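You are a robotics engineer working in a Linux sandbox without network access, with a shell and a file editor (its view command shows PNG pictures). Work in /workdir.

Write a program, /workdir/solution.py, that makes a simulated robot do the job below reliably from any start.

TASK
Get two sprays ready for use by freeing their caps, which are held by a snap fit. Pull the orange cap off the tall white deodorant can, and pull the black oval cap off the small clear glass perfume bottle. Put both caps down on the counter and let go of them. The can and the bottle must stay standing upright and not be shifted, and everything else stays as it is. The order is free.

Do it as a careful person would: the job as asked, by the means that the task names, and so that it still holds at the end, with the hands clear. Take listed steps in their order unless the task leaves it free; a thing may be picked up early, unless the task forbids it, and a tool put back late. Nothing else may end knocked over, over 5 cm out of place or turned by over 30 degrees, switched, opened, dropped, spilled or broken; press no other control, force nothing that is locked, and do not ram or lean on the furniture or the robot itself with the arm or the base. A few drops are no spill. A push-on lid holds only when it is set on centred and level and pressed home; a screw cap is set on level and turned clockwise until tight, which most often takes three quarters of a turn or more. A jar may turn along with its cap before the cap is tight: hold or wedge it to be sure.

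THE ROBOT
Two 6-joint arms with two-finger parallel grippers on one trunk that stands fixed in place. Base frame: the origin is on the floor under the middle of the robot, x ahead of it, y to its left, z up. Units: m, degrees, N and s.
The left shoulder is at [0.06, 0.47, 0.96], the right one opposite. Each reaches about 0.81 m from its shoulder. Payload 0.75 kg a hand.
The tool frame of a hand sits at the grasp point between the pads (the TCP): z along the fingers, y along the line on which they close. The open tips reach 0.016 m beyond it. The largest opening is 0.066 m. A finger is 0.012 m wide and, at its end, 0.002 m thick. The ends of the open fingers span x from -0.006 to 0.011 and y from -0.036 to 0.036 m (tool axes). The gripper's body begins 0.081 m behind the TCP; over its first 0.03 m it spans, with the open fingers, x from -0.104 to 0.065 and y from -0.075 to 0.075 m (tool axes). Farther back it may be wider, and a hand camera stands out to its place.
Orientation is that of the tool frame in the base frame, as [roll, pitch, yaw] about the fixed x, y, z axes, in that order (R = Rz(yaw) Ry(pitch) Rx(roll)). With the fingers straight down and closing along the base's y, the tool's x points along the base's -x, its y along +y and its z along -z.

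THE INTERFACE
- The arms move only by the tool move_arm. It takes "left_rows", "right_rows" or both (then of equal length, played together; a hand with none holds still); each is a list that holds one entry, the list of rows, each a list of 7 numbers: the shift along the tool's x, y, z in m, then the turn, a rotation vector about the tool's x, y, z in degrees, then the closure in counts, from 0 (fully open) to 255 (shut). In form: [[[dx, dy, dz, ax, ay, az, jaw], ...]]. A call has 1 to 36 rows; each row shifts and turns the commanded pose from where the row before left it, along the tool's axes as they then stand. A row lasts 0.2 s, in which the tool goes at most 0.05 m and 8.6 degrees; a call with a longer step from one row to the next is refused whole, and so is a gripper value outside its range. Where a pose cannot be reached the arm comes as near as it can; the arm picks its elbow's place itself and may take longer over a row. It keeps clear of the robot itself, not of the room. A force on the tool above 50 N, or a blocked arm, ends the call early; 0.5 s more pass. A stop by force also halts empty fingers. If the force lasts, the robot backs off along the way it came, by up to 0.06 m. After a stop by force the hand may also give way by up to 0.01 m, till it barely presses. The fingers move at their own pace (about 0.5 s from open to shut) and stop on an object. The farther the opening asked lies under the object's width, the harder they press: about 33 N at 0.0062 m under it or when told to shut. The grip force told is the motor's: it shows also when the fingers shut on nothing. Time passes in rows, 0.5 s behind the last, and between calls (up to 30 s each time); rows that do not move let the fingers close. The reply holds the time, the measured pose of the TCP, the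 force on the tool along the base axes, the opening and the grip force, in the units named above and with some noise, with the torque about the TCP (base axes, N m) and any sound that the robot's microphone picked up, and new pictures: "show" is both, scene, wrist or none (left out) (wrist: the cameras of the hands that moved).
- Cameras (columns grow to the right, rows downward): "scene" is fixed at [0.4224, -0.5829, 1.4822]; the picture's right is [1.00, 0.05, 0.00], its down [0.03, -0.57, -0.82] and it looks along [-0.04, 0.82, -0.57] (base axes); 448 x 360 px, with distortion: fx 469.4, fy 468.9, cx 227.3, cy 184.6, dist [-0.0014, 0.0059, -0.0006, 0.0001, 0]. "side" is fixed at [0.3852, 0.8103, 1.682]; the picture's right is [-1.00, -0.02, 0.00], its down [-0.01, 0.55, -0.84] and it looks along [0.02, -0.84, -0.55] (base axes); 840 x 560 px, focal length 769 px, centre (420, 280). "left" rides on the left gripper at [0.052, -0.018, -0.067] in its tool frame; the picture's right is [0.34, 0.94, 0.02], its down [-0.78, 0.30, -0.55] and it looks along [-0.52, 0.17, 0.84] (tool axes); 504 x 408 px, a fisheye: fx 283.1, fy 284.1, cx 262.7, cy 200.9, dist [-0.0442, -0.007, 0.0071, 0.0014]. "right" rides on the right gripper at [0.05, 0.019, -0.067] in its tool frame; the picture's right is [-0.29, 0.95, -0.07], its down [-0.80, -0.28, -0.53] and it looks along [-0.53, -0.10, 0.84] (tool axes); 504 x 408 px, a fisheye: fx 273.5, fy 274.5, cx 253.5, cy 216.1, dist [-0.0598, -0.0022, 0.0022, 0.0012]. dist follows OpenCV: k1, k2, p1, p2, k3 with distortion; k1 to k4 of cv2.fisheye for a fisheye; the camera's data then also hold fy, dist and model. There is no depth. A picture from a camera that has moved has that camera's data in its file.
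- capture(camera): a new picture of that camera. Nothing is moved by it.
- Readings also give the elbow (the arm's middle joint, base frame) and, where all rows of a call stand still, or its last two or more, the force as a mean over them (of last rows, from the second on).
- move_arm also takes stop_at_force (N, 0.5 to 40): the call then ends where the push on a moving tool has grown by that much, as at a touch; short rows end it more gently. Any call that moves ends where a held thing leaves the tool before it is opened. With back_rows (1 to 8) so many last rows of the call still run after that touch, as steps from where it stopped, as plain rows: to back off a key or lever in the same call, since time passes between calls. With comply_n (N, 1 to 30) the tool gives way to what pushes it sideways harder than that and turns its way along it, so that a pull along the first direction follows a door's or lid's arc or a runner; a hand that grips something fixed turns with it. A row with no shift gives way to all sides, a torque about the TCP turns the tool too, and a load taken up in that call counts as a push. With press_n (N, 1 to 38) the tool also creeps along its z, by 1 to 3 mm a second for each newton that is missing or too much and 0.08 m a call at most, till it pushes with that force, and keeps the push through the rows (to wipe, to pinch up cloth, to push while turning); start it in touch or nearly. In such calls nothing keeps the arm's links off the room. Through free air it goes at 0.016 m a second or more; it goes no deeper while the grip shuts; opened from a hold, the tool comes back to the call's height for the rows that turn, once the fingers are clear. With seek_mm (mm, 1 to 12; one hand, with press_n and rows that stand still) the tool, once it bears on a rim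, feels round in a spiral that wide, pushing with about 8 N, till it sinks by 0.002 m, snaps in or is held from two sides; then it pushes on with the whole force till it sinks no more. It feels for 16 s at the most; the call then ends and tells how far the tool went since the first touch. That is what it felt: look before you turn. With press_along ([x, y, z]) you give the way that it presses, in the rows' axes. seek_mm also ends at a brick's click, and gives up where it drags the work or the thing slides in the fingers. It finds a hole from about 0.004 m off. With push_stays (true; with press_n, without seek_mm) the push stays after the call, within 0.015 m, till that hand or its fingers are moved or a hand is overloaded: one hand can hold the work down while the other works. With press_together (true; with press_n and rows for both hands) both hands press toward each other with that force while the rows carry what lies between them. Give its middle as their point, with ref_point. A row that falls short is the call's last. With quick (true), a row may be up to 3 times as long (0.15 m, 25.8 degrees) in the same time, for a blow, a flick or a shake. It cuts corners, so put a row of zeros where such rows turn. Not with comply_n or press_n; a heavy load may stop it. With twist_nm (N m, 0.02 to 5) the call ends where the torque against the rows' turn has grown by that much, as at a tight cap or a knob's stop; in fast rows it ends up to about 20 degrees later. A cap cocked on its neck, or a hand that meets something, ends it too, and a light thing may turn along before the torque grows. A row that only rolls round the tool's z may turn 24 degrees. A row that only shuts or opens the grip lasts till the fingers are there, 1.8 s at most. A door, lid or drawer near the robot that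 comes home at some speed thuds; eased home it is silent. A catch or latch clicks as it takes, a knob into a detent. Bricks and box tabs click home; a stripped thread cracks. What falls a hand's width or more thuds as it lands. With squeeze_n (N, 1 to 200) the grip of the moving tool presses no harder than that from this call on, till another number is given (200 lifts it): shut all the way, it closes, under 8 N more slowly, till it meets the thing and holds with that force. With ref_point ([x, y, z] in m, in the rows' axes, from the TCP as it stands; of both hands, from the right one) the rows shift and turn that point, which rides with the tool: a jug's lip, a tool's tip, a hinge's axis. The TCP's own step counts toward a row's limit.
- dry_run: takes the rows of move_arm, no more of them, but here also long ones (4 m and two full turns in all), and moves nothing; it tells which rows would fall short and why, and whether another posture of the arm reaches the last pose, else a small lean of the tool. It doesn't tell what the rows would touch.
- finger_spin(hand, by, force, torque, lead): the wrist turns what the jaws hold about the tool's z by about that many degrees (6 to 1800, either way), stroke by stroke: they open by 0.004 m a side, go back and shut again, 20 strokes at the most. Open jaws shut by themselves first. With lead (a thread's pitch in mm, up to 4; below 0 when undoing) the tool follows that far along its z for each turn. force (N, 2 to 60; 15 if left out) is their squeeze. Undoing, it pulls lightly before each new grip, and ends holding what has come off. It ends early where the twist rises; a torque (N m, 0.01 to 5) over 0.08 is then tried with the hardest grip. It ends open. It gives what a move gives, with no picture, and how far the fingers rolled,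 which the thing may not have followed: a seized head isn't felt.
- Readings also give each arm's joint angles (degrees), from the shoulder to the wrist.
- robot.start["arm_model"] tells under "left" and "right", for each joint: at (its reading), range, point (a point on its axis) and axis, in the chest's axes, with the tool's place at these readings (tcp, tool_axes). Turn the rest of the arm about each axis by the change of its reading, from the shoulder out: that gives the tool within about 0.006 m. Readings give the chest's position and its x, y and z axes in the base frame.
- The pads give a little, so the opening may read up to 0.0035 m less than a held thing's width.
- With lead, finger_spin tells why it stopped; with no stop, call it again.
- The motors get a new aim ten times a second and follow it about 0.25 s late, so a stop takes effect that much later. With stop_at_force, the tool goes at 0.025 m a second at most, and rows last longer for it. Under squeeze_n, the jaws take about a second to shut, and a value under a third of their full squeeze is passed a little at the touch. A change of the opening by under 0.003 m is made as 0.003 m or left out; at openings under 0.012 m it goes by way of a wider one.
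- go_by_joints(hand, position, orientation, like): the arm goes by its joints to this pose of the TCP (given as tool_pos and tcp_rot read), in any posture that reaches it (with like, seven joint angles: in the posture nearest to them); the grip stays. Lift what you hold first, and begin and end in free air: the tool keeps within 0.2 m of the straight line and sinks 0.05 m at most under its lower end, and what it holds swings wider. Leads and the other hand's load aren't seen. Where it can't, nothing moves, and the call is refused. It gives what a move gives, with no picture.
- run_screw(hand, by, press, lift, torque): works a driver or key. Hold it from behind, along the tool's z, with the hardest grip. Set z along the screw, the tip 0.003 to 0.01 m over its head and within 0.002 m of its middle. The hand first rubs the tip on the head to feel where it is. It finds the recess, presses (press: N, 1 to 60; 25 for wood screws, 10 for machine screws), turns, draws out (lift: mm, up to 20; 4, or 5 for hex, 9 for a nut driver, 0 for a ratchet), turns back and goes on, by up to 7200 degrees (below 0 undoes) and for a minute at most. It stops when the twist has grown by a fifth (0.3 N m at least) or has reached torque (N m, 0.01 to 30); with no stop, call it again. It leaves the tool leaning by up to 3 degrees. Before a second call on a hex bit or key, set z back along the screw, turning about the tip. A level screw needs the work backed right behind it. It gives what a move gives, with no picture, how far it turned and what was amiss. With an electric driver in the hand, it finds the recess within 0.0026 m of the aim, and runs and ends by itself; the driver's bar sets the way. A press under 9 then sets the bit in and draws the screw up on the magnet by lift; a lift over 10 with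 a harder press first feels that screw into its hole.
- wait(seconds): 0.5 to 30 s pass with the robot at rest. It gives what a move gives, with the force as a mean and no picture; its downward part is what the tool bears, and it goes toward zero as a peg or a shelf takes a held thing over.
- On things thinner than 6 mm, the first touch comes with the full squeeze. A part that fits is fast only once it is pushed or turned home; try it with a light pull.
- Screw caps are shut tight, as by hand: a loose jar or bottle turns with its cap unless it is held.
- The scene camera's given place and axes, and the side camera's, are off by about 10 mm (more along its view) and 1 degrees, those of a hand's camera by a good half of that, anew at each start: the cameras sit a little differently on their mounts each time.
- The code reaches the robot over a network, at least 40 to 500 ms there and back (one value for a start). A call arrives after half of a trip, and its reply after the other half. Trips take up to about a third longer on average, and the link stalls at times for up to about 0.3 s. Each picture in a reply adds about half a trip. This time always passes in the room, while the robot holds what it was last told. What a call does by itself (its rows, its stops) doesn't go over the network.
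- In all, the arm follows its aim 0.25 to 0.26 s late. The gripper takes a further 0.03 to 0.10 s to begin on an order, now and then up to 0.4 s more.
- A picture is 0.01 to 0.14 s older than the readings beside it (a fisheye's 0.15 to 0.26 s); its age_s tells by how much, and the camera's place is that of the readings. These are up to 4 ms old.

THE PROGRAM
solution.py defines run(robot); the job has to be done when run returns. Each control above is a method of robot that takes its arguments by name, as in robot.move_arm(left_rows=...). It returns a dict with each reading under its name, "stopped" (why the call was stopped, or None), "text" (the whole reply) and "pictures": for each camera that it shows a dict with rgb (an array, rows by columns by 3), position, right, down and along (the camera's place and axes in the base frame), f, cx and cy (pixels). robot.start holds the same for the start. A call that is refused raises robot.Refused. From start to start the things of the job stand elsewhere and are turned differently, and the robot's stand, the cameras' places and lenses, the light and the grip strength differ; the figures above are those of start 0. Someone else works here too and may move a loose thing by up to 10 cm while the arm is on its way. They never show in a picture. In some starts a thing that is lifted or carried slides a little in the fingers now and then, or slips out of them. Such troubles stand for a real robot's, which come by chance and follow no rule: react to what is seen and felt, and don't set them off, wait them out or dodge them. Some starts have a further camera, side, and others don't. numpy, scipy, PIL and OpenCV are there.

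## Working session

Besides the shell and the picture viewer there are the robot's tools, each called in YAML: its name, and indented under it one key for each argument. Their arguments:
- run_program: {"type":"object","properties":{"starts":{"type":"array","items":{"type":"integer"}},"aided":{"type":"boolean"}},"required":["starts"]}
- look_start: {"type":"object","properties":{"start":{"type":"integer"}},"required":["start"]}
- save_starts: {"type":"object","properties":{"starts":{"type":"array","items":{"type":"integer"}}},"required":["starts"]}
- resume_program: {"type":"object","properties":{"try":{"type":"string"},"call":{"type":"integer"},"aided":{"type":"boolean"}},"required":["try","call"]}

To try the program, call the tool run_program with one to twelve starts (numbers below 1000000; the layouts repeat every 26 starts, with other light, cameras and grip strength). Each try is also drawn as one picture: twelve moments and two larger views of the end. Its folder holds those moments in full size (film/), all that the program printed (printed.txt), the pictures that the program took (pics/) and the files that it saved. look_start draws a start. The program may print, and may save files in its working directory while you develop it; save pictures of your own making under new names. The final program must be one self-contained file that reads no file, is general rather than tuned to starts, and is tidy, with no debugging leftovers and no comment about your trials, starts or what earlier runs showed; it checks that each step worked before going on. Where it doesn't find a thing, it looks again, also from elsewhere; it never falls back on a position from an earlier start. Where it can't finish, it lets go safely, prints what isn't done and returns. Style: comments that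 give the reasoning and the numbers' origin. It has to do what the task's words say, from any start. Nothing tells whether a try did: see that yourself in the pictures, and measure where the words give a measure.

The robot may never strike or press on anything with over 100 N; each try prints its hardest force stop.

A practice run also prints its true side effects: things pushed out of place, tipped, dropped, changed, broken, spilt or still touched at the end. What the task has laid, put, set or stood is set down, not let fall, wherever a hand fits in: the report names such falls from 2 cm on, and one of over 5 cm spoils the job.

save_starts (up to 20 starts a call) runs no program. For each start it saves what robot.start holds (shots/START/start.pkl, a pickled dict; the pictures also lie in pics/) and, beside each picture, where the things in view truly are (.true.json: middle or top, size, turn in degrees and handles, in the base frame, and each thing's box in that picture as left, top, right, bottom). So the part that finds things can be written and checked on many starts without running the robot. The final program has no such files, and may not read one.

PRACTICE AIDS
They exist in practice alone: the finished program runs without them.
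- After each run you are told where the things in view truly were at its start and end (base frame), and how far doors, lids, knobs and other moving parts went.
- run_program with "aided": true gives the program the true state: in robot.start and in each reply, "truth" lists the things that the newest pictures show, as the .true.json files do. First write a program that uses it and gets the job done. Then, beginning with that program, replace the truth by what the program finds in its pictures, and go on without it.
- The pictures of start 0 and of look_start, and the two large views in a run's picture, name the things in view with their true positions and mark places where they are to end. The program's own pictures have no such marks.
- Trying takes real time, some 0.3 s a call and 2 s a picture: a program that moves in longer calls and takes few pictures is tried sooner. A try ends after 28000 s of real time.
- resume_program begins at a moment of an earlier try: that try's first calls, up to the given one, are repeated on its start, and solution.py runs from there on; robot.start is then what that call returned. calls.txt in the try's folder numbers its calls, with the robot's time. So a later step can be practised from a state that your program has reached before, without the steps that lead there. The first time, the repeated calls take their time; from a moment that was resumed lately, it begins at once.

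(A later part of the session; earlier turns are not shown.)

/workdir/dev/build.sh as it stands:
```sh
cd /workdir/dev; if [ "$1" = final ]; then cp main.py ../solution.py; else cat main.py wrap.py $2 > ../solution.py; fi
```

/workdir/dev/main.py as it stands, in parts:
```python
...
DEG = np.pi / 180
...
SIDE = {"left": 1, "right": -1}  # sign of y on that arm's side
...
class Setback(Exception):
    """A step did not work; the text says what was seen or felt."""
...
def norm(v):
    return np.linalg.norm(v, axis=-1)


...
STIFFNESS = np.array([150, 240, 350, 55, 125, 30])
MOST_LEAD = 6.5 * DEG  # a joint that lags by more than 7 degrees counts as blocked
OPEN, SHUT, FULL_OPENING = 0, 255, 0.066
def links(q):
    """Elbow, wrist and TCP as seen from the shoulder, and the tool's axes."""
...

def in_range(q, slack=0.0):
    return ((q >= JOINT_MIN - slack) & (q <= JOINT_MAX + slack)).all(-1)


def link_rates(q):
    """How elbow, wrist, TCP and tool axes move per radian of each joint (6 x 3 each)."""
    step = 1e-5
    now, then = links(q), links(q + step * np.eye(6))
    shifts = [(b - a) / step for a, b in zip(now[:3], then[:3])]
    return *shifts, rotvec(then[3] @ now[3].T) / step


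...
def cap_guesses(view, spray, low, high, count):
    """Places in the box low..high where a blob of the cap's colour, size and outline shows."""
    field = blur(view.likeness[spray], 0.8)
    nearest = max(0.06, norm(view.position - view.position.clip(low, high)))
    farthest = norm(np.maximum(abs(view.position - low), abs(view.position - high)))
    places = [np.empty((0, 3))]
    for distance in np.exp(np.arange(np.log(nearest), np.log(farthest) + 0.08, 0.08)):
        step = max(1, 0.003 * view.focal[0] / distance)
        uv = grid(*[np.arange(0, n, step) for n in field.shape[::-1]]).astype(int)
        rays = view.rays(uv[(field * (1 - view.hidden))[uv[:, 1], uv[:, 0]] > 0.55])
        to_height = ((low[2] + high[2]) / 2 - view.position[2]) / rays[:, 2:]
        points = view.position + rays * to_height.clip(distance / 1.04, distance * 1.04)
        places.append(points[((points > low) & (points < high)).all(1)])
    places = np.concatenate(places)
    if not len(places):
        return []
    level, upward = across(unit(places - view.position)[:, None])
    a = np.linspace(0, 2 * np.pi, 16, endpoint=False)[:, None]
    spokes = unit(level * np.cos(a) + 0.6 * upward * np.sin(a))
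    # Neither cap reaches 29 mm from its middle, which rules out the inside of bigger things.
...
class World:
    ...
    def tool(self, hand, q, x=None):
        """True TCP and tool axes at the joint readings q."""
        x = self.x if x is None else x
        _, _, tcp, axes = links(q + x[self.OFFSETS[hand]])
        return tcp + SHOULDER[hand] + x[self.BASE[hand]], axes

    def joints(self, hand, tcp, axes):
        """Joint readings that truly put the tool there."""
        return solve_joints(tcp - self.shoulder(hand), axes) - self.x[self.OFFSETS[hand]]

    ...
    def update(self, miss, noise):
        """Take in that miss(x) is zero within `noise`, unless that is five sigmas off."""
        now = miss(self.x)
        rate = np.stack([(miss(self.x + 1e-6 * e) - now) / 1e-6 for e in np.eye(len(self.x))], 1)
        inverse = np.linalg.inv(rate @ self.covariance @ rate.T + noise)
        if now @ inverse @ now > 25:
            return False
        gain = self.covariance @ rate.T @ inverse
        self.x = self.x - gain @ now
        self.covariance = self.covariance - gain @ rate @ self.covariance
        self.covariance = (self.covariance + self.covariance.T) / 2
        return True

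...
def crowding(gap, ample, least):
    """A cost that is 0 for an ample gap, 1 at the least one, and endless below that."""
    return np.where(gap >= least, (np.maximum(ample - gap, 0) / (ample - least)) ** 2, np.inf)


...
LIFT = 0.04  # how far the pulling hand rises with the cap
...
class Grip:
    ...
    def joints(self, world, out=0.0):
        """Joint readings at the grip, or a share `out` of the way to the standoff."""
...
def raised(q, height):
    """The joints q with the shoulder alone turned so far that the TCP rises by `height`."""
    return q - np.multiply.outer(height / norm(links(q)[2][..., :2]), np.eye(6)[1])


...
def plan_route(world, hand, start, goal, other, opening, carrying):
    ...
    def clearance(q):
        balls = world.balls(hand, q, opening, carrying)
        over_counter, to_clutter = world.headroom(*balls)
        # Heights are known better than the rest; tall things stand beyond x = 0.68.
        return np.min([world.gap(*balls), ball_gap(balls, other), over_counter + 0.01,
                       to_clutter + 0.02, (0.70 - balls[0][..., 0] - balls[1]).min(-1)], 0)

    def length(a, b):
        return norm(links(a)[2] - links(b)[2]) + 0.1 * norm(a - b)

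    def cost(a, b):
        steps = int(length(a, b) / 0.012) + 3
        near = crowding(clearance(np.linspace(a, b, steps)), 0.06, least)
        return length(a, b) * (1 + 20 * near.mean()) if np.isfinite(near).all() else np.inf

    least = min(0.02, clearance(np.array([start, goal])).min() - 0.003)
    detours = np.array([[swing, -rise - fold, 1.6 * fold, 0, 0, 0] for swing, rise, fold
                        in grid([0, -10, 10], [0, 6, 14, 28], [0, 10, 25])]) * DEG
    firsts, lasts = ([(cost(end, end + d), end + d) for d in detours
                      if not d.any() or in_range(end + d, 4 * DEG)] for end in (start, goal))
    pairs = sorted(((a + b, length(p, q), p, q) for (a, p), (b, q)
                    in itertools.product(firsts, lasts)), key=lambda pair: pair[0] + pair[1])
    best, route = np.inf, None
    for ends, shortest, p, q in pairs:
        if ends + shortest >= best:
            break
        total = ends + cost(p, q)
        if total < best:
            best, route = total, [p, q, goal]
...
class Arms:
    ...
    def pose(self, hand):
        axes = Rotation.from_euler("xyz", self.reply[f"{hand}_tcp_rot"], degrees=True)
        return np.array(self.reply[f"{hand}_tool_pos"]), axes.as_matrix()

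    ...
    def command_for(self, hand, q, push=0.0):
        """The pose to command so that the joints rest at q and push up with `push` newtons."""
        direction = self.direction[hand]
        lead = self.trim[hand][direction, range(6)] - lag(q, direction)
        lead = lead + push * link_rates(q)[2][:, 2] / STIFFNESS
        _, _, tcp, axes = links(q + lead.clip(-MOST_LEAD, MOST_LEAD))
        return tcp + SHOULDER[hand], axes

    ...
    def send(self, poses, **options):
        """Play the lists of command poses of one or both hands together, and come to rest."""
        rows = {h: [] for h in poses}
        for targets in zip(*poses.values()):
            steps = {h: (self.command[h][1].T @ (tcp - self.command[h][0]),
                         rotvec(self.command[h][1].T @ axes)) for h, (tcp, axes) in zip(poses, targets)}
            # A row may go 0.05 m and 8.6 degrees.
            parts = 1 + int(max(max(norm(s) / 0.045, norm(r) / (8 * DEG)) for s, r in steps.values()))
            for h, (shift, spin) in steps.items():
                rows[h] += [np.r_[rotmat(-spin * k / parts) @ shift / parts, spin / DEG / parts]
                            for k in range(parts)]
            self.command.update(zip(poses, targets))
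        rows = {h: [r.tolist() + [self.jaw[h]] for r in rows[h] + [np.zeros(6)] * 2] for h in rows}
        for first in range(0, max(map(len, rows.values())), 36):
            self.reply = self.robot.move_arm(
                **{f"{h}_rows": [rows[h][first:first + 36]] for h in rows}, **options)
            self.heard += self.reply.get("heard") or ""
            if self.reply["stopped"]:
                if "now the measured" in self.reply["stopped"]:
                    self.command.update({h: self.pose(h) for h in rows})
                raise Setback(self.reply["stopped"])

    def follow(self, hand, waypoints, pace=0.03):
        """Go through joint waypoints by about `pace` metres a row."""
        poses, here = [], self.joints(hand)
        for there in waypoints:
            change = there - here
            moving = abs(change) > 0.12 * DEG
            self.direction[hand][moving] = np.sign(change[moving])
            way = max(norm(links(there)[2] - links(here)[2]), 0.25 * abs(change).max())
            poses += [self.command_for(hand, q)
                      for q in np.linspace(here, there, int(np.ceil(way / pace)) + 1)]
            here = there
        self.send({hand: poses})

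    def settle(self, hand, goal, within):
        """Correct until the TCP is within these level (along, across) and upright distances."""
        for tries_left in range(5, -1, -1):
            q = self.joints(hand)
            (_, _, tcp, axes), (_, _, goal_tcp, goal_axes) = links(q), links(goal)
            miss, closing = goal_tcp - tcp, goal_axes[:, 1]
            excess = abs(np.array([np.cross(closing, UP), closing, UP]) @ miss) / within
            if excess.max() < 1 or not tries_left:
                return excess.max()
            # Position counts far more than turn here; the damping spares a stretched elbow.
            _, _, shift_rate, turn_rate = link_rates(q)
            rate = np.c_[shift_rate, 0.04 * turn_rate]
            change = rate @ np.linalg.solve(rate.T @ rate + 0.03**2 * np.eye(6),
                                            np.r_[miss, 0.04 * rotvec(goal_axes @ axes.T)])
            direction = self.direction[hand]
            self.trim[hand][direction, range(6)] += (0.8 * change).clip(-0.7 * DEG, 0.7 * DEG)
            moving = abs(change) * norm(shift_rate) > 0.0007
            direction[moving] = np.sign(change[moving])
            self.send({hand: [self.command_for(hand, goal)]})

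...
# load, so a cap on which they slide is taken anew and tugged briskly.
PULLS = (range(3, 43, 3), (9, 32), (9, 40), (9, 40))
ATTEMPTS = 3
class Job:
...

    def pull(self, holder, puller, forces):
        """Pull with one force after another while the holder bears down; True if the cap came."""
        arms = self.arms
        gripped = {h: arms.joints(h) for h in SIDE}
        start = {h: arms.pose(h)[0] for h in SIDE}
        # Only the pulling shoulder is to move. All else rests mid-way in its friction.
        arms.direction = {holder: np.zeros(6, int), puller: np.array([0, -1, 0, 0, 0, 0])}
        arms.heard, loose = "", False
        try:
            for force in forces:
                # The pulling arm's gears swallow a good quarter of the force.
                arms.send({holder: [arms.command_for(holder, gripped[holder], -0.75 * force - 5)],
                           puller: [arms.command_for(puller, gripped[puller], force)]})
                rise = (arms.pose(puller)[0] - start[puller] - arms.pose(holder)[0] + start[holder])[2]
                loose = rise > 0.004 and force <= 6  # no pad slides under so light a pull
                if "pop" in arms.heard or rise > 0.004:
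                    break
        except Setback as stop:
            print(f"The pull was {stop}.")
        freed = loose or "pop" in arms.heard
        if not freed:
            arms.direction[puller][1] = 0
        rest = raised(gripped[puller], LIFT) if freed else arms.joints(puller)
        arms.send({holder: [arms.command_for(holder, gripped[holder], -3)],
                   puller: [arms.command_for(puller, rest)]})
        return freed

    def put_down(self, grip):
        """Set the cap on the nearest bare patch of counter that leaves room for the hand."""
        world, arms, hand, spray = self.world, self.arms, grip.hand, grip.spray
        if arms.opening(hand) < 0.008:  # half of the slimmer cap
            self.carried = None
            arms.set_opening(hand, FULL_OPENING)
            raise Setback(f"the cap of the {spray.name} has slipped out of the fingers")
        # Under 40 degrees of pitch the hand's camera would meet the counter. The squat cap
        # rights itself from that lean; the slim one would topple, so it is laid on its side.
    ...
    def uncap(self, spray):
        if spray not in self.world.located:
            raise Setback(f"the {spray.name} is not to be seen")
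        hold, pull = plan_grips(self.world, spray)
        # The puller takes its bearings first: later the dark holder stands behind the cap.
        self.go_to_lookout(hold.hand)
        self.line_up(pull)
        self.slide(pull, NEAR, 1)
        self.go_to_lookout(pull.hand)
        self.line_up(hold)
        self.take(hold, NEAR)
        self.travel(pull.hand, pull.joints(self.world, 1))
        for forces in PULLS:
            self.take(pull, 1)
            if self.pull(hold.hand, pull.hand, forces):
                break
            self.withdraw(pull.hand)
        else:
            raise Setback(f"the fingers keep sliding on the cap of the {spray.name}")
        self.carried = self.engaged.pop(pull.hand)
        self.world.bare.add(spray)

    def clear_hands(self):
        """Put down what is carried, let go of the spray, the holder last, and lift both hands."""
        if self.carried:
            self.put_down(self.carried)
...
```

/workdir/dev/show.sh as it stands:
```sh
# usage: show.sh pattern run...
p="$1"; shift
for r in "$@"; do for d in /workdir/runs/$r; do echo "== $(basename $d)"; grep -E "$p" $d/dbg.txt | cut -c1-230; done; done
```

```bash
cd /workdir/dev
python3 - <<'E'
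s=open('main.py').read()
def sub(a,b,new):
    global s
    i=s.index(a); j=s.index(b,i); s=s[:i]+new+s[j:]
def rep(a,b):
    global s
    assert s.count(a)==1,(a,s.count(a)); s=s.replace(a,b)
rep('''        lead = lead + push * link_rates(q)[2][:, 2] / STIFFNESS
        _, _, tcp, axes = links(q + lead.clip(-MOST_LEAD, MOST_LEAD))
''','''        strain = push * link_rates(q)[2][:, 2] / STIFFNESS
        strain[:3] /= max(1, abs(strain[1]) / MOST_STRAIN)  # beyond that, the wrist does the work
        _, _, tcp, axes = links(q + lead + strain)
''')
rep('''MOST_LEAD = 6.5 * DEG  # a joint that lags by more than 7 degrees counts as blocked''','''MOST_STRAIN = 4.8 * DEG  # with its sag, the shoulder would else count as blocked (7 degrees)''')
rep('''        """Play the lists of command poses of one or both hands together, and come to rest."""''','''        """Play lists of command poses, of one or both hands, and come to rest; False if stopped."""''')
rep('''                raise Setback(self.reply["stopped"])
''','''                return False
        return True
''')
sub("    def follow(self","    def settle(self",'''    def follow(self, hand, waypoints, pace=0.03):
        """Go through joint waypoints by about `pace` metres a row.

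        Friction alone can trip the force limit of a stretched arm, so after a stop the
        arm goes on more slowly, but only as long as it gets anywhere.
        """
        start = self.joints(hand)
        way = subdivide([start, *waypoints], pace)
        poses = []
        for here, there in zip(way, way[1:]):
            moving = abs(there - here) > 0.08 * DEG
            self.direction[hand][moving] = np.sign(there - here)[moving]
            poses.append(self.command_for(hand, there))
        if self.send({hand: poses}):
            return
        here, why = self.joints(hand), self.reply["stopped"]
        if "force" not in why or distance(start, here) < 0.003 or pace < 0.004:
            raise Setback(f"the {hand} arm was {why}")
        done = norm(way[:-1] - here).argmin()
        self.follow(hand, way[done + 1:], pace / 1.5)

''')
rep('''def in_range(q''','''def distance(a, b):
    """How far two postures are apart: by the TCP, or by a joint at 0.25 m a radian."""
    return max(norm(links(a)[2] - links(b)[2]), 0.25 * abs(a - b).max())


def subdivide(waypoints, step):
    """Joint waypoints with so many more between them that none are over `step` apart."""
    return np.vstack([waypoints[0]] + [np.linspace(a, b, int(distance(a, b) / step) + 2)[1:]
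                                       for a, b in zip(waypoints, waypoints[1:])])


def in_range(q''')
rep('''    def length(a, b):
        return norm(links(a)[2] - links(b)[2]) + 0.1 * norm(a - b)

    def cost(a, b):
        steps = int(length(a, b) / 0.012) + 3
        near = crowding(clearance(np.linspace(a, b, steps)), 0.06, least)
        return length(a, b) * (1 + 20 * near.mean()) if np.isfinite(near).all() else np.inf
''','''    def cost(a, b):
        near = crowding(clearance(subdivide([a, b], 0.01)), 0.06, least)
        return distance(a, b) * (1 + 20 * near.mean()) if np.isfinite(near).all() else np.inf
''')
rep("length(p, q), p, q)","distance(p, q), p, q)")
s=s.replace("for distance in np.exp(np.arange","for depth in np.exp(np.arange").replace("view.focal[0] / distance)","view.focal[0] / depth)").replace("clip(distance / 1.04, distance * 1.04)","clip(depth / 1.04, depth * 1.04)")
sub("    def pull(self","    def put_down",'''    def pull(self, holder, puller, forces):
        """Pull with one force after another while the holder bears down; True if the cap came."""
        arms = self.arms
        gripped = {h: arms.joints(h) for h in SIDE}
        apart = arms.pose(puller)[0][2] - arms.pose(holder)[0][2]
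        arms.direction = {h: np.zeros(6, int) for h in SIDE}  # mid-way in the joints' friction
        arms.heard = ""
        for force in forces:
            # The pulling arm's gears swallow a good quarter of the force.
            arms.send({holder: [arms.command_for(holder, gripped[holder], -0.75 * force - 3)],
                       puller: [arms.command_for(puller, gripped[puller], force)]})
            gave = arms.pose(puller)[0][2] - arms.pose(holder)[0][2] > apart + 0.004
            # What gives without a pop is the pads, unless the pull is too light for that.
            freed = "pop" in arms.heard or (gave and force <= 9)
            if freed or gave:
                break
        gripped[puller] = arms.joints(puller)
        easing = np.linspace(force, 0, 5)[1:]
        arms.send({holder: [arms.command_for(holder, gripped[holder], -0.75 * f - 3) for f in easing],
                   puller: [arms.command_for(puller, gripped[puller], f * (not freed)) for f in easing]})
        return freed

''')
rep('''        self.world.bare.add(spray)
''','''        self.world.bare.add(spray)
        q = self.arms.joints(pull.hand)
        risen = self.world.tool(pull.hand, q)[0][2] - self.world.counter - pull.height
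        self.arms.follow(pull.hand, [raised(q, max(0, LIFT - risen))], pace=0.008)
''')
rep("PULLS = (range(3, 43, 3), (9, 32), (9, 40), (9, 40))","PULLS = (range(9, 46, 4), (12, 36), (12, 44), (12, 44))")
open('main.py','w').write(s)
E
grep -n "distance" main.py | head -30; sh build.sh dev
```

```text
6:edges show its tilt, and a cap of known size shows its distance.
113:def distance(a, b):
120:    return np.vstack([waypoints[0]] + [np.linspace(a, b, int(distance(a, b) / step) + 2)[1:]
483:        self.free = self.to_clutter = None  # distance maps of the counter
590:        self.free, self.to_clutter = (self.CELL * cv2.distanceTransform(np.uint8(m), cv2.DIST_L2, 5)
612:        """Least distance from the balls to any thing; the fingers may straddle `target`."""
628:        """Least height of the balls over the counter, and least distance to what lies on it."""
636:    """Least distance between two sets of balls."""
766:        return distance(a, b) * (1 + 20 * near.mean()) if np.isfinite(near).all() else np.inf
773:    pairs = sorted(((a + b, distance(p, q), p, q) for (a, p), (b, q)
872:        if "force" not in why or distance(start, here) < 0.003 or pace < 0.004:
878:        """Correct until the TCP is within these level (along, across) and upright distances."""
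1013:        """Bring the open hand before the spray and sight the cap from two distances."""
```

run_program:
  starts: [1053,1055,1056,1057,1065,1062]
  aided: true

```text
start 1053: the program ran to its end; ended at 249 s after 105 calls; force stops 0; side effects: none; picture: runs/018_start1053/film.png
truly, at the start (base frame, m): deodorant can middle [0.386, -0.021, 0.947], turned -89.0 degrees; small perfume bottle middle [0.458, -0.171, 0.883], turned -84.0 degrees; deodorant cap middle [0.386, -0.021, 1.049], turned -89.0 degrees; black perfume cap middle [0.458, -0.171, 0.93], turned -84.0 degrees; hairbrush middle [0.6, -0.108, 0.872], turned -140.0 degrees; yellow sponge middle [0.605, -0.35, 0.865]
truly, at the end (base frame, m): deodorant can middle [0.386, -0.022, 0.947], turned -89.0 degrees; small perfume bottle middle [0.46, -0.171, 0.883], turned -83.0 degrees; deodorant button middle [0.386, -0.022, 1.05], slid to -0.0 (shut 0.0, open 0.003); small perfume button middle [0.46, -0.171, 0.922], slid to -0.0 (shut 0.0, open 0.003); deodorant cap middle [0.388, -0.324, 0.87], turned -117.0 degrees; black perfume cap middle [0.485, 0.113, 0.861], turned -130.0 degrees; yellow sponge middle [0.605, -0.35, 0.865]; hairbrush middle [0.6, -0.108, 0.872], turned -140.0 degrees
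truly, parts that move: top vanity drawer slides from 0 (shut) to 575 (open) mm: 0 at the start, 0 to 0 on the way, 0 at the end; toothbrush button slides from 0 (shut) to 2 (open) mm: -0 at the start, -0 to -0 on the way, -0 at the end; mirror light button slides from 0 (shut) to 3 (open) mm: -0 at the start, -0 to -0 on the way, -0 at the end; deodorant button slides from 0 (shut) to 3 (open) mm: -0 at the start, -0 to -0 on the way, -0 at the end; dryer switch slides from 0 (shut) to 16 (open) mm: -0 at the start, -0 to -0 on the way, -0 at the end; small perfume button slides from 0 (shut) to 3 (open) mm: -0 at the start, -0 to -0 on the way, -0 at the end
Setback: the left arm has no clear way.

start 1055: the program ran to its end; ended at 212 s after 95 calls; force stops 0; side effects: perfume small/cap on the floor; picture: runs/018_start1055/film.png
truly, at the start (base frame, m): deodorant can middle [0.432, -0.012, 0.951], turned -176.0 degrees; small perfume bottle middle [0.434, -0.094, 0.887], turned -85.0 degrees; deodorant cap middle [0.432, -0.012, 1.053], turned -176.0 degrees; black perfume cap middle [0.434, -0.094, 0.934], turned -85.0 degrees; nail brush middle [0.579, 0.23, 0.873], turned -91.0 degrees; hairbrush middle [0.579, -0.012, 0.876], turned -51.0 degrees
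truly, at the end (base frame, m): deodorant can middle [0.434, -0.01, 0.951], turned -177.0 degrees; small perfume bottle middle [0.436, -0.094, 0.887], turned -84.0 degrees; deodorant button middle [0.434, -0.01, 1.054], slid to -0.0 (shut 0.0, open 0.003); small perfume button middle [0.436, -0.094, 0.926], slid to -0.0 (shut 0.0, open 0.003); deodorant cap middle [0.39, -0.153, 0.874], turned -173.0 degrees; nail brush middle [0.579, 0.23, 0.873], turned -91.0 degrees; yellow sponge middle [0.612, -0.238, 0.869]
truly, parts that move: toothbrush button slides from 0 (shut) to 2 (open) mm: -0 at the start, -0 to -0 on the way, -0 at the end; left vanity cupboard door turns from 0 (shut) to 108 (open) degrees: 0 at the start, 0 to 0 on the way, 0 at the end; top vanity drawer slides from 0 (shut) to 575 (open) mm: 0 at the start, 0 to 0 on the way, 0 at the end; small perfume button slides from 0 (shut) to 3 (open) mm: -0 at the start, -0 to -0 on the way, -0 at the end; deodorant button slides from 0 (shut) to 3 (open) mm: -0 at the start, -0 to -0 on the way, -0 at the end
Setback: the left arm was stopped in row 19 (left hand): the held thing left the tool; the commanded pose is now the measured one.
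Setback: the cap of the perfume bottle has slipped out of the fingers.
Not done: the cap of the perfume bottle is off, but was not put on the counter.

start 1056: the program ran to its end; ended at 153 s after 78 calls; force stops 0; side effects: none; picture: runs/018_start1056/film.png
truly, at the start (base frame, m): deodorant can middle [0.389, 0.109, 0.961], turned 67.0 degrees; small perfume bottle middle [0.511, -0.193, 0.898], turned -87.0 degrees; black perfume cap middle [0.511, -0.193, 0.945], turned -87.0 degrees; deodorant cap middle [0.389, 0.109, 1.063], turned 67.0 degrees; hairbrush middle [0.655, -0.142, 0.887], turned -107.0 degrees
truly, at the end (base frame, m): deodorant can middle [0.389, 0.108, 0.961], turned 66.0 degrees; small perfume bottle middle [0.511, -0.193, 0.898], turned -87.0 degrees; deodorant button middle [0.389, 0.108, 1.064], slid to -0.0 (shut 0.0, open 0.003); black perfume cap middle [0.511, -0.193, 0.945], turned -87.0 degrees; deodorant cap middle [0.601, 0.183, 0.884], turned 85.0 degrees
truly, parts that move: top vanity drawer slides from 0 (shut) to 575 (open) mm: 0 at the start, 0 to 0 on the way, 0 at the end; second vanity drawer slides from 0 (shut) to 575 (open) mm: 0 at the start, 0 to 0 on the way, 0 at the end; deodorant button slides from 0 (shut) to 3 (open) mm: -0 at the start, -0 to -0 on the way, -0 at the end
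Setback: the two hands cannot both get at the perfume bottle where it stands.
Setback: the two hands cannot both get at the perfume bottle where it stands.
Setback: the two hands cannot both get at the perfume bottle where it stands.
Not done: the cap is still on the perfume bottle.

start 1057: the program ran to its end; ended at 177 s after 79 calls; force stops 0; side effects: none; picture: runs/018_start1057/film.png
truly, at the start (base frame, m): deodorant can middle [0.462, 0.112, 0.954], turned 71.0 degrees; small perfume bottle middle [0.517, -0.19, 0.89], turned -86.0 degrees; deodorant cap middle [0.462, 0.112, 1.056], turned 71.0 degrees; black perfume cap middle [0.517, -0.19, 0.937], turned -86.0 degrees
truly, at the end (base frame, m): deodorant can middle [0.46, 0.112, 0.954], turned 71.0 degrees; small perfume bottle middle [0.517, -0.19, 0.89], turned -86.0 degrees; deodorant button middle [0.46, 0.112, 1.057], slid to -0.0 (shut 0.0, open 0.003); black perfume cap middle [0.517, -0.19, 0.937], turned -86.0 degrees; deodorant cap middle [0.529, 0.269, 0.877], turned 93.0 degrees
truly, parts that move: top vanity drawer slides from 0 (shut) to 575 (open) mm: 0 at the start, 0 to 0 on the way, 0 at the end; dryer switch slides from 0 (shut) to 16 (open) mm: -0 at the start, -0 to -0 on the way, -0 at the end; deodorant button slides from 0 (shut) to 3 (open) mm: -0 at the start, -0 to -0 on the way, -0 at the end
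Setback: the two hands cannot both get at the perfume bottle where it stands.
Setback: the two hands cannot both get at the perfume bottle where it stands.
Setback: the two hands cannot both get at the perfume bottle where it stands.
Not done: the cap is still on the perfume bottle.

start 1065: the program ran to its end; ended at 211 s after 93 calls; force stops 0; side effects: none; picture: runs/018_start1065/film.png
truly, at the start (base frame, m): deodorant can middle [0.455, 0.07, 0.958], turned 46.0 degrees; small perfume bottle middle [0.488, -0.071, 0.894], turned -74.0 degrees; deodorant cap middle [0.455, 0.07, 1.06], turned 46.0 degrees; black perfume cap middle [0.488, -0.071, 0.941], turned -74.0 degrees
truly, at the end (base frame, m): deodorant can middle [0.454, 0.073, 0.958], turned 46.0 degrees; small perfume bottle middle [0.49, -0.072, 0.894], turned -72.0 degrees; deodorant button middle [0.454, 0.073, 1.061], slid to -0.0 (shut 0.0, open 0.003); deodorant cap middle [0.493, 0.243, 0.881], turned 61.0 degrees; small perfume button middle [0.49, -0.072, 0.933], slid to -0.0 (shut 0.0, open 0.003); black perfume cap middle [0.597, 0.169, 0.886], turned -89.0 degrees
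truly, parts that move: left vanity cupboard door turns from 0 (shut) to 108 (open) degrees: 0 at the start, 0 to 0 on the way, 0 at the end; small perfume button slides from 0 (shut) to 3 (open) mm: -0 at the start, -0 to -0 on the way, -0 at the end; deodorant button slides from 0 (shut) to 3 (open) mm: -0 at the start, -0 to -0 on the way, -0 at the end

start 1062: the program ran to its end; ended at 222 s after 100 calls; force stops 1, the hardest at 50 N; side effects: none; picture: runs/018_start1062/film.png
truly, at the start (base frame, m): deodorant can middle [0.402, 0.022, 0.954], turned 134.0 degrees; small perfume bottle middle [0.432, -0.162, 0.891], turned -85.0 degrees; deodorant cap middle [0.402, 0.022, 1.056], turned 134.0 degrees; black perfume cap middle [0.432, -0.162, 0.938], turned -85.0 degrees
truly, at the end (base frame, m): deodorant can middle [0.404, 0.023, 0.954], turned 133.0 degrees; small perfume bottle middle [0.434, -0.161, 0.891], turned -84.0 degrees; deodorant button middle [0.404, 0.023, 1.057], slid to -0.0 (shut 0.0, open 0.003); small perfume button middle [0.434, -0.161, 0.929], slid to -0.0 (shut 0.0, open 0.003); deodorant cap middle [0.396, -0.253, 0.877], turned 111.0 degrees; yellow sponge middle [0.604, -0.328, 0.873]
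truly, parts that move: mirror light button slides from 0 (shut) to 3 (open) mm: -0 at the start, -0 to -0 on the way, -0 at the end; left vanity cupboard door turns from 0 (shut) to 108 (open) degrees: 0 at the start, 0 to 0 on the way, 0 at the end; toothbrush button slides from 0 (shut) to 2 (open) mm: -0 at the start, -0 to -0 on the way, -0 at the end; dryer switch slides from 0 (shut) to 16 (open) mm: -0 at the start, -0 to -0 on the way, -0 at the end; top vanity drawer slides from 0 (shut) to 575 (open) mm: 0 at the start, 0 to 0 on the way, 0 at the end; small perfume button slides from 0 (shut) to 3 (open) mm: -0 at the start, -0 to -0 on the way, -0 at the end; second vanity drawer slides from 0 (shut) to 575 (open) mm: 0 at the start, 0 to 0 on the way, 0 at the end; deodorant button slides from 0 (shut) to 3 (open) mm: -0 at the start, -0 to -0 on the way, -0 at the end
```

```bash
cd /workdir/dev; sh show.sh "plan perf|PULLED|setback|max force|FAILED|REJ|stopped" 018*
```

```text
== 018_start1053
plan perfume bottle hold right head 0 pitch 34 h 0.027 short 0.007 so 0 w 23.0 | pull left head 172 pitch 16 h 0.085 short 0.0 so 5 w 17.8 gaps 45 11 13 2s
PULLED deod right r 0.57 pitch 64 ff 17 pop grip 31.1 open 0.0365 0.0361 holder drift [-0.3 -0.1  0. ]
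plan perfume bottle hold right head 0 pitch 36 h 0.027 short 0.007 so 0 w 23.0 | pull left head -140 pitch 24 h 0.085 short 0.0 so 5 w 23.5 gaps 33 14 10 2s
PULLED perf left r 0.76 pitch 24 ff 17 pop grip 31.9 open 0.0224 0.0224 holder drift [ 0.3 -1.1 -0.2]
max force read (31, 70) cpu 21
== 018_start1055
plan perfume bottle hold right head 0 pitch 30 h 0.033 short 0.007 so 0 w 23.0 | pull left head -102 pitch 28 h 0.085 short 0.007 so 0 w 29.5 gaps 49 23 7 3s
PULLED perf left r 0.68 pitch 28 ff 13 pop grip 31.3 open 0.0292 0.0292 holder drift [ 0.6 -0.2 -0.2]
   !! 37 heard: thud | stopped in row 19 (left hand): the held thing left the tool; the commanded pose is now the measured one
  setback in put_down the left arm was stopped in row 19 (left hand): the held thing left the tool; the commanded pose is now the measured one
  setback in put_down the cap of the perfume bottle has slipped out of the fingers
PULLED deod right r 0.60 pitch 56 ff 13  grip 32.1 open 0.035 0.034 holder drift [ 1.6 -0.1  3.7]
PULLED deod right r 0.61 pitch 56 ff 36 pop grip 32.3 open 0.0359 0.0359 holder drift [ 0.1  1.  -0.3]
max force read (37, 36) cpu 15
== 018_start1056
PULLED deod left r 0.51 pitch 44 ff 25 pop grip 31.8 open 0.0356 0.0356 holder drift [ 0.4 -1.  -0.2]
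max force read (29, 68) cpu 23
== 018_start1057
PULLED deod left r 0.55 pitch 72 ff 21 pop grip 27.1 open 0.0374 0.0374 holder drift [-1.9  0.7 -0.4]
max force read (31, 49) cpu 22
== 018_start1062
plan perfume bottle hold right head 0 pitch 36 h 0.027 short 0.004 so 0 w 23.0 | pull left head -150 pitch 44 h 0.085 short 0.004 so 3 w 21.4 gaps 40 32 11 3s
   !! 34 heard: pop | stops so far: 1, the hardest at 50 N | stopped in row 3 (left hand): the force on the tool passed its limit at 50 N (the readings are from after the stop); the commanded pose is now the measured one
PULLED perf left r 0.73 pitch 44 ff 13 pop grip 25.5 open 0.0202 0.018 holder drift [-0.2  0.3  0.8]
PULLED deod right r 0.61 pitch 60 ff 25 pop grip 31.3 open 0.0364 0.0364 holder drift [1.8 1.8 1.7]
max force read (44, 33) cpu 16
== 018_start1065
plan perfume bottle hold right head 0 pitch 34 h 0.027 short 0.007 so 0 w 23.0 | pull left head -121 pitch 36 h 0.085 short 0.004 so 0 w 27.3 gaps 45 33 11 3s
PULLED perf left r 0.69 pitch 36 ff 21 pop grip 22.6 open 0.0265 0.0265 holder drift [ 0.4 -1.1  0. ]
PULLED deod left r 0.57 pitch 68 ff 21 pop grip 24.0 open 0.038 0.038 holder drift [-1.4  1.4 -0.2]
max force read (34, 36) cpu 15
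```

View /workdir/runs/018_start1055/film.png

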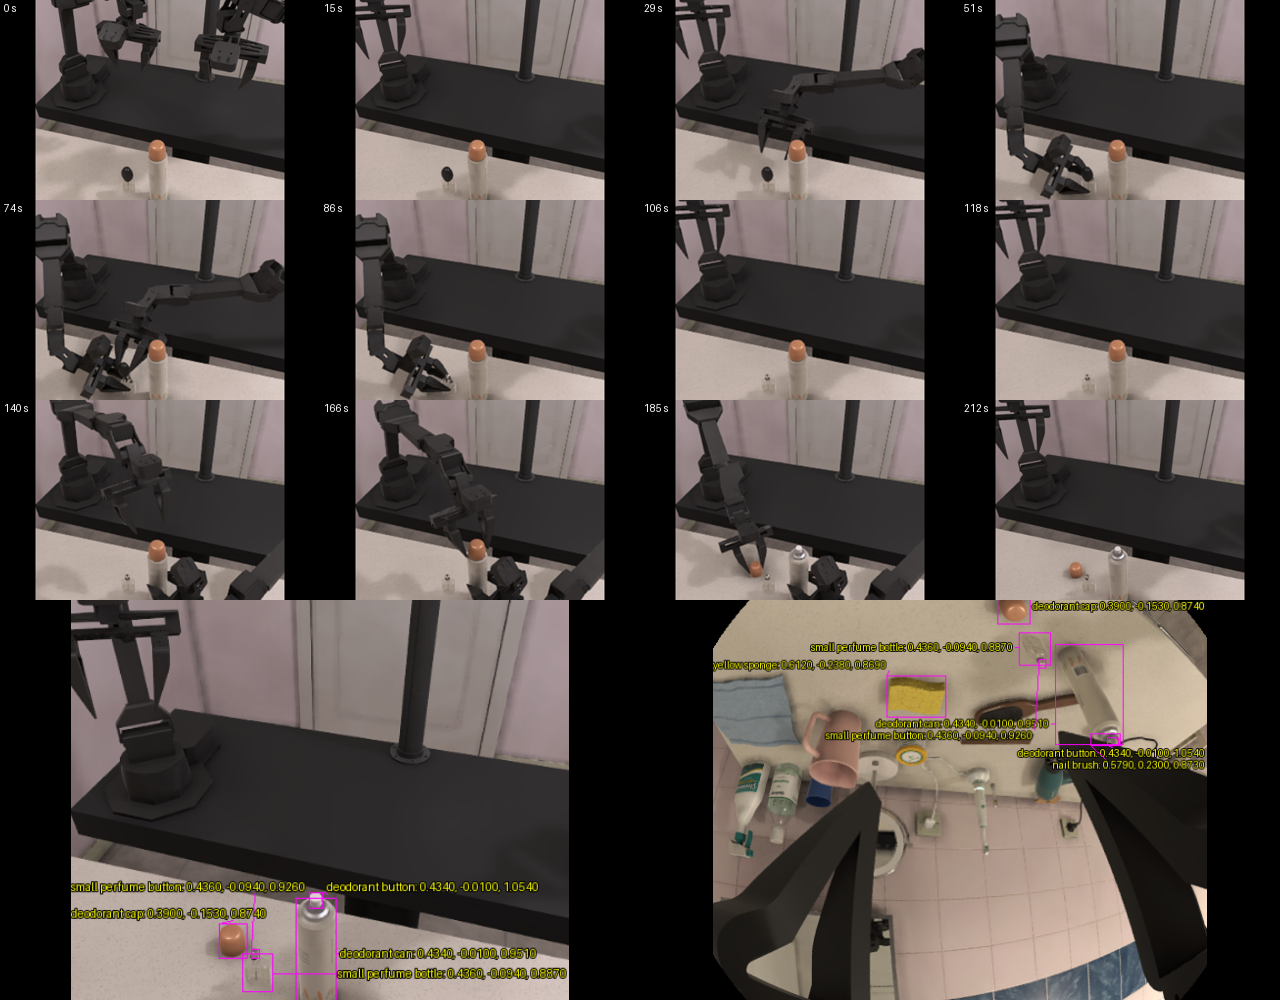

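```bash
cd /workdir/dev
sh show.sh "survey" 018_start1056 018_start1057; sh show.sh "pull (3[3-7]|6[0-9]) " 018_start1055; python3 - <<'E'
import pickle,numpy as np
L=pickle.load(open('../runs/018_start1055/log.pkl','rb'))
for k in range(33,40):
    n,kw,r=L[k]; print(k,r['clock'],len(kw.get('left_rows',[[]])[0]),r['left_tool_pos'],r['left_tcp_rot'],r['left_opening'],r['left_grip_force'])
E
```

```text
== 018_start1056
#12 survey [('perfume bottle', array([ 520.6, -196.9,  867.3]), 101), ('deodorant can', array([397.1, 108.2, 867.3]), 0)] mount [0.97, 0.98] off [-0.3 -0.1 -0.4 -0.2 -2.2  0.5  0.6  0.  -0.1 -1.8 -1.6 -1.5] [ 0.2  0.   0.4 -0.2 -0
#24 survey [('perfume bottle', array([ 522.6, -197.5,  866.2]), 99), ('deodorant can', array([399.1, 107.4, 866.2]), 0)] mount [0.97, 0.98] off [-0.2 -0.  -0.4 -0.2 -2.4  0.6  0.3  0.1 -0.1 -1.7 -1.8 -1.7] [ 0.   0.5  0.5 -0.1 -0.
#76 survey [('perfume bottle', array([ 521.2, -197.3,  866.1]), 100), ('deodorant can', array([396.5, 107.2, 866.1]), 0)] mount [0.97, 0.98] off [-0.3 -0.1 -0.3 -0.2 -2.4  0.5  0.5  0.1  0.3 -1.8 -2.1 -1.3] [ 0.2  0.8 -1.4  0.3 -0
== 018_start1057
#12 survey [('perfume bottle', array([ 526.2, -191.2,  857.7]), 97), ('deodorant can', array([466. , 112.7, 857.7]), 0)] mount [0.98, 0.98] off [ 0.3 -0.2 -0.1 -1.6  0.3  1.3  0.3 -0.1 -0.2 -0.5 -1.9  0.8] [ 0.6  1.9  1.1 -0.5 -1.
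#24 survey [('perfume bottle', array([ 526.8, -191.3,  857. ]), 97), ('deodorant can', array([467.1, 113.5, 857. ]), 0)] mount [0.98, 0.98] off [ 0.5 -0.2 -0.  -1.7  0.2  1.6  0.3 -0.  -0.2 -0.5 -2.   1. ] [ 0.8  2.8  1.2 -0.7 -2.
#77 survey [('perfume bottle', array([ 524.3, -190.1,  859. ]), 97), ('deodorant can', array([464.5, 112. , 859. ]), 0)] mount [0.98, 0.98] off [ 0.7 -0.1 -0.1 -1.9  0.1  1.9  0.4  0.1 -0.4 -0.5 -1.9  1.1] [ 1.2  2.3  1.1 -0.8 -2.
== 018_start1055
    pull 33 l [0.1 0.  0.2] F[ -9.  25. -13.] 0.0292 r [ 0.2 -0.1  0. ] F[-0.  1.  8.] 0.0216
    pull 34 l [ 3.2 -1.4 14.5] F[ 1. -1. -7.] 0.0292 r [ 0.2 -0.6 -0.5] F[ 2.  1. 10.] 0.0216
    pull 35 l [ 4.  -3.2 23.1] F[-7. 20. -2.] 0.0292 r [ 0.6 -0.2 -0.2] F[ 3. -1.  2.] 0.0214
    pull 67 l [0.3 0.1 0.4] F[1. 0. 3.] 0.0426 r [-0.2 -0.4  3. ] F[-14. -17. -21.] 0.035
    pull 68 l [1.6 0.3 0.6] F[ 18. -12.   6.] 0.0426 r [1.2 0.8 6.4] F[ -2.  -4. -13.] 0.0343
    pull 69 l [ 1.6 -0.1  3.7] F[ 14. -10.  -3.] 0.0426 r [ 1.1 -0.3  9.9] F[-15. -20. -13.] 0.034
33 70.4 3 [0.428, -0.0966, 0.949] [-175.0, 63.3, -179.2] 0.0292 32.7
34 71.7 3 [0.4311, -0.098, 0.9633] [-174.3, 65.6, -178.9] 0.0292 31.3
35 73.7 6 [0.4319, -0.0998, 0.9719] [-173.0, 65.8, -177.8] 0.0292 30.8
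36 75.2 4 [0.4318, -0.1, 0.9833] [-170.7, 66.0, -175.6] 0.0292 31.1
37 80.5 24 [0.2899, 0.1668, 0.9475] [178.3, -0.4, 129.2] 0.0 25.1
38 82.5 4 [0.29, 0.1669, 0.9475] [178.2, -0.4, 129.2] 0.066 0.1
39 86.2 14 [0.3285, 0.2702, 1.2161] [-179.7, 28.7, 144.9] 0.066 0.0
```

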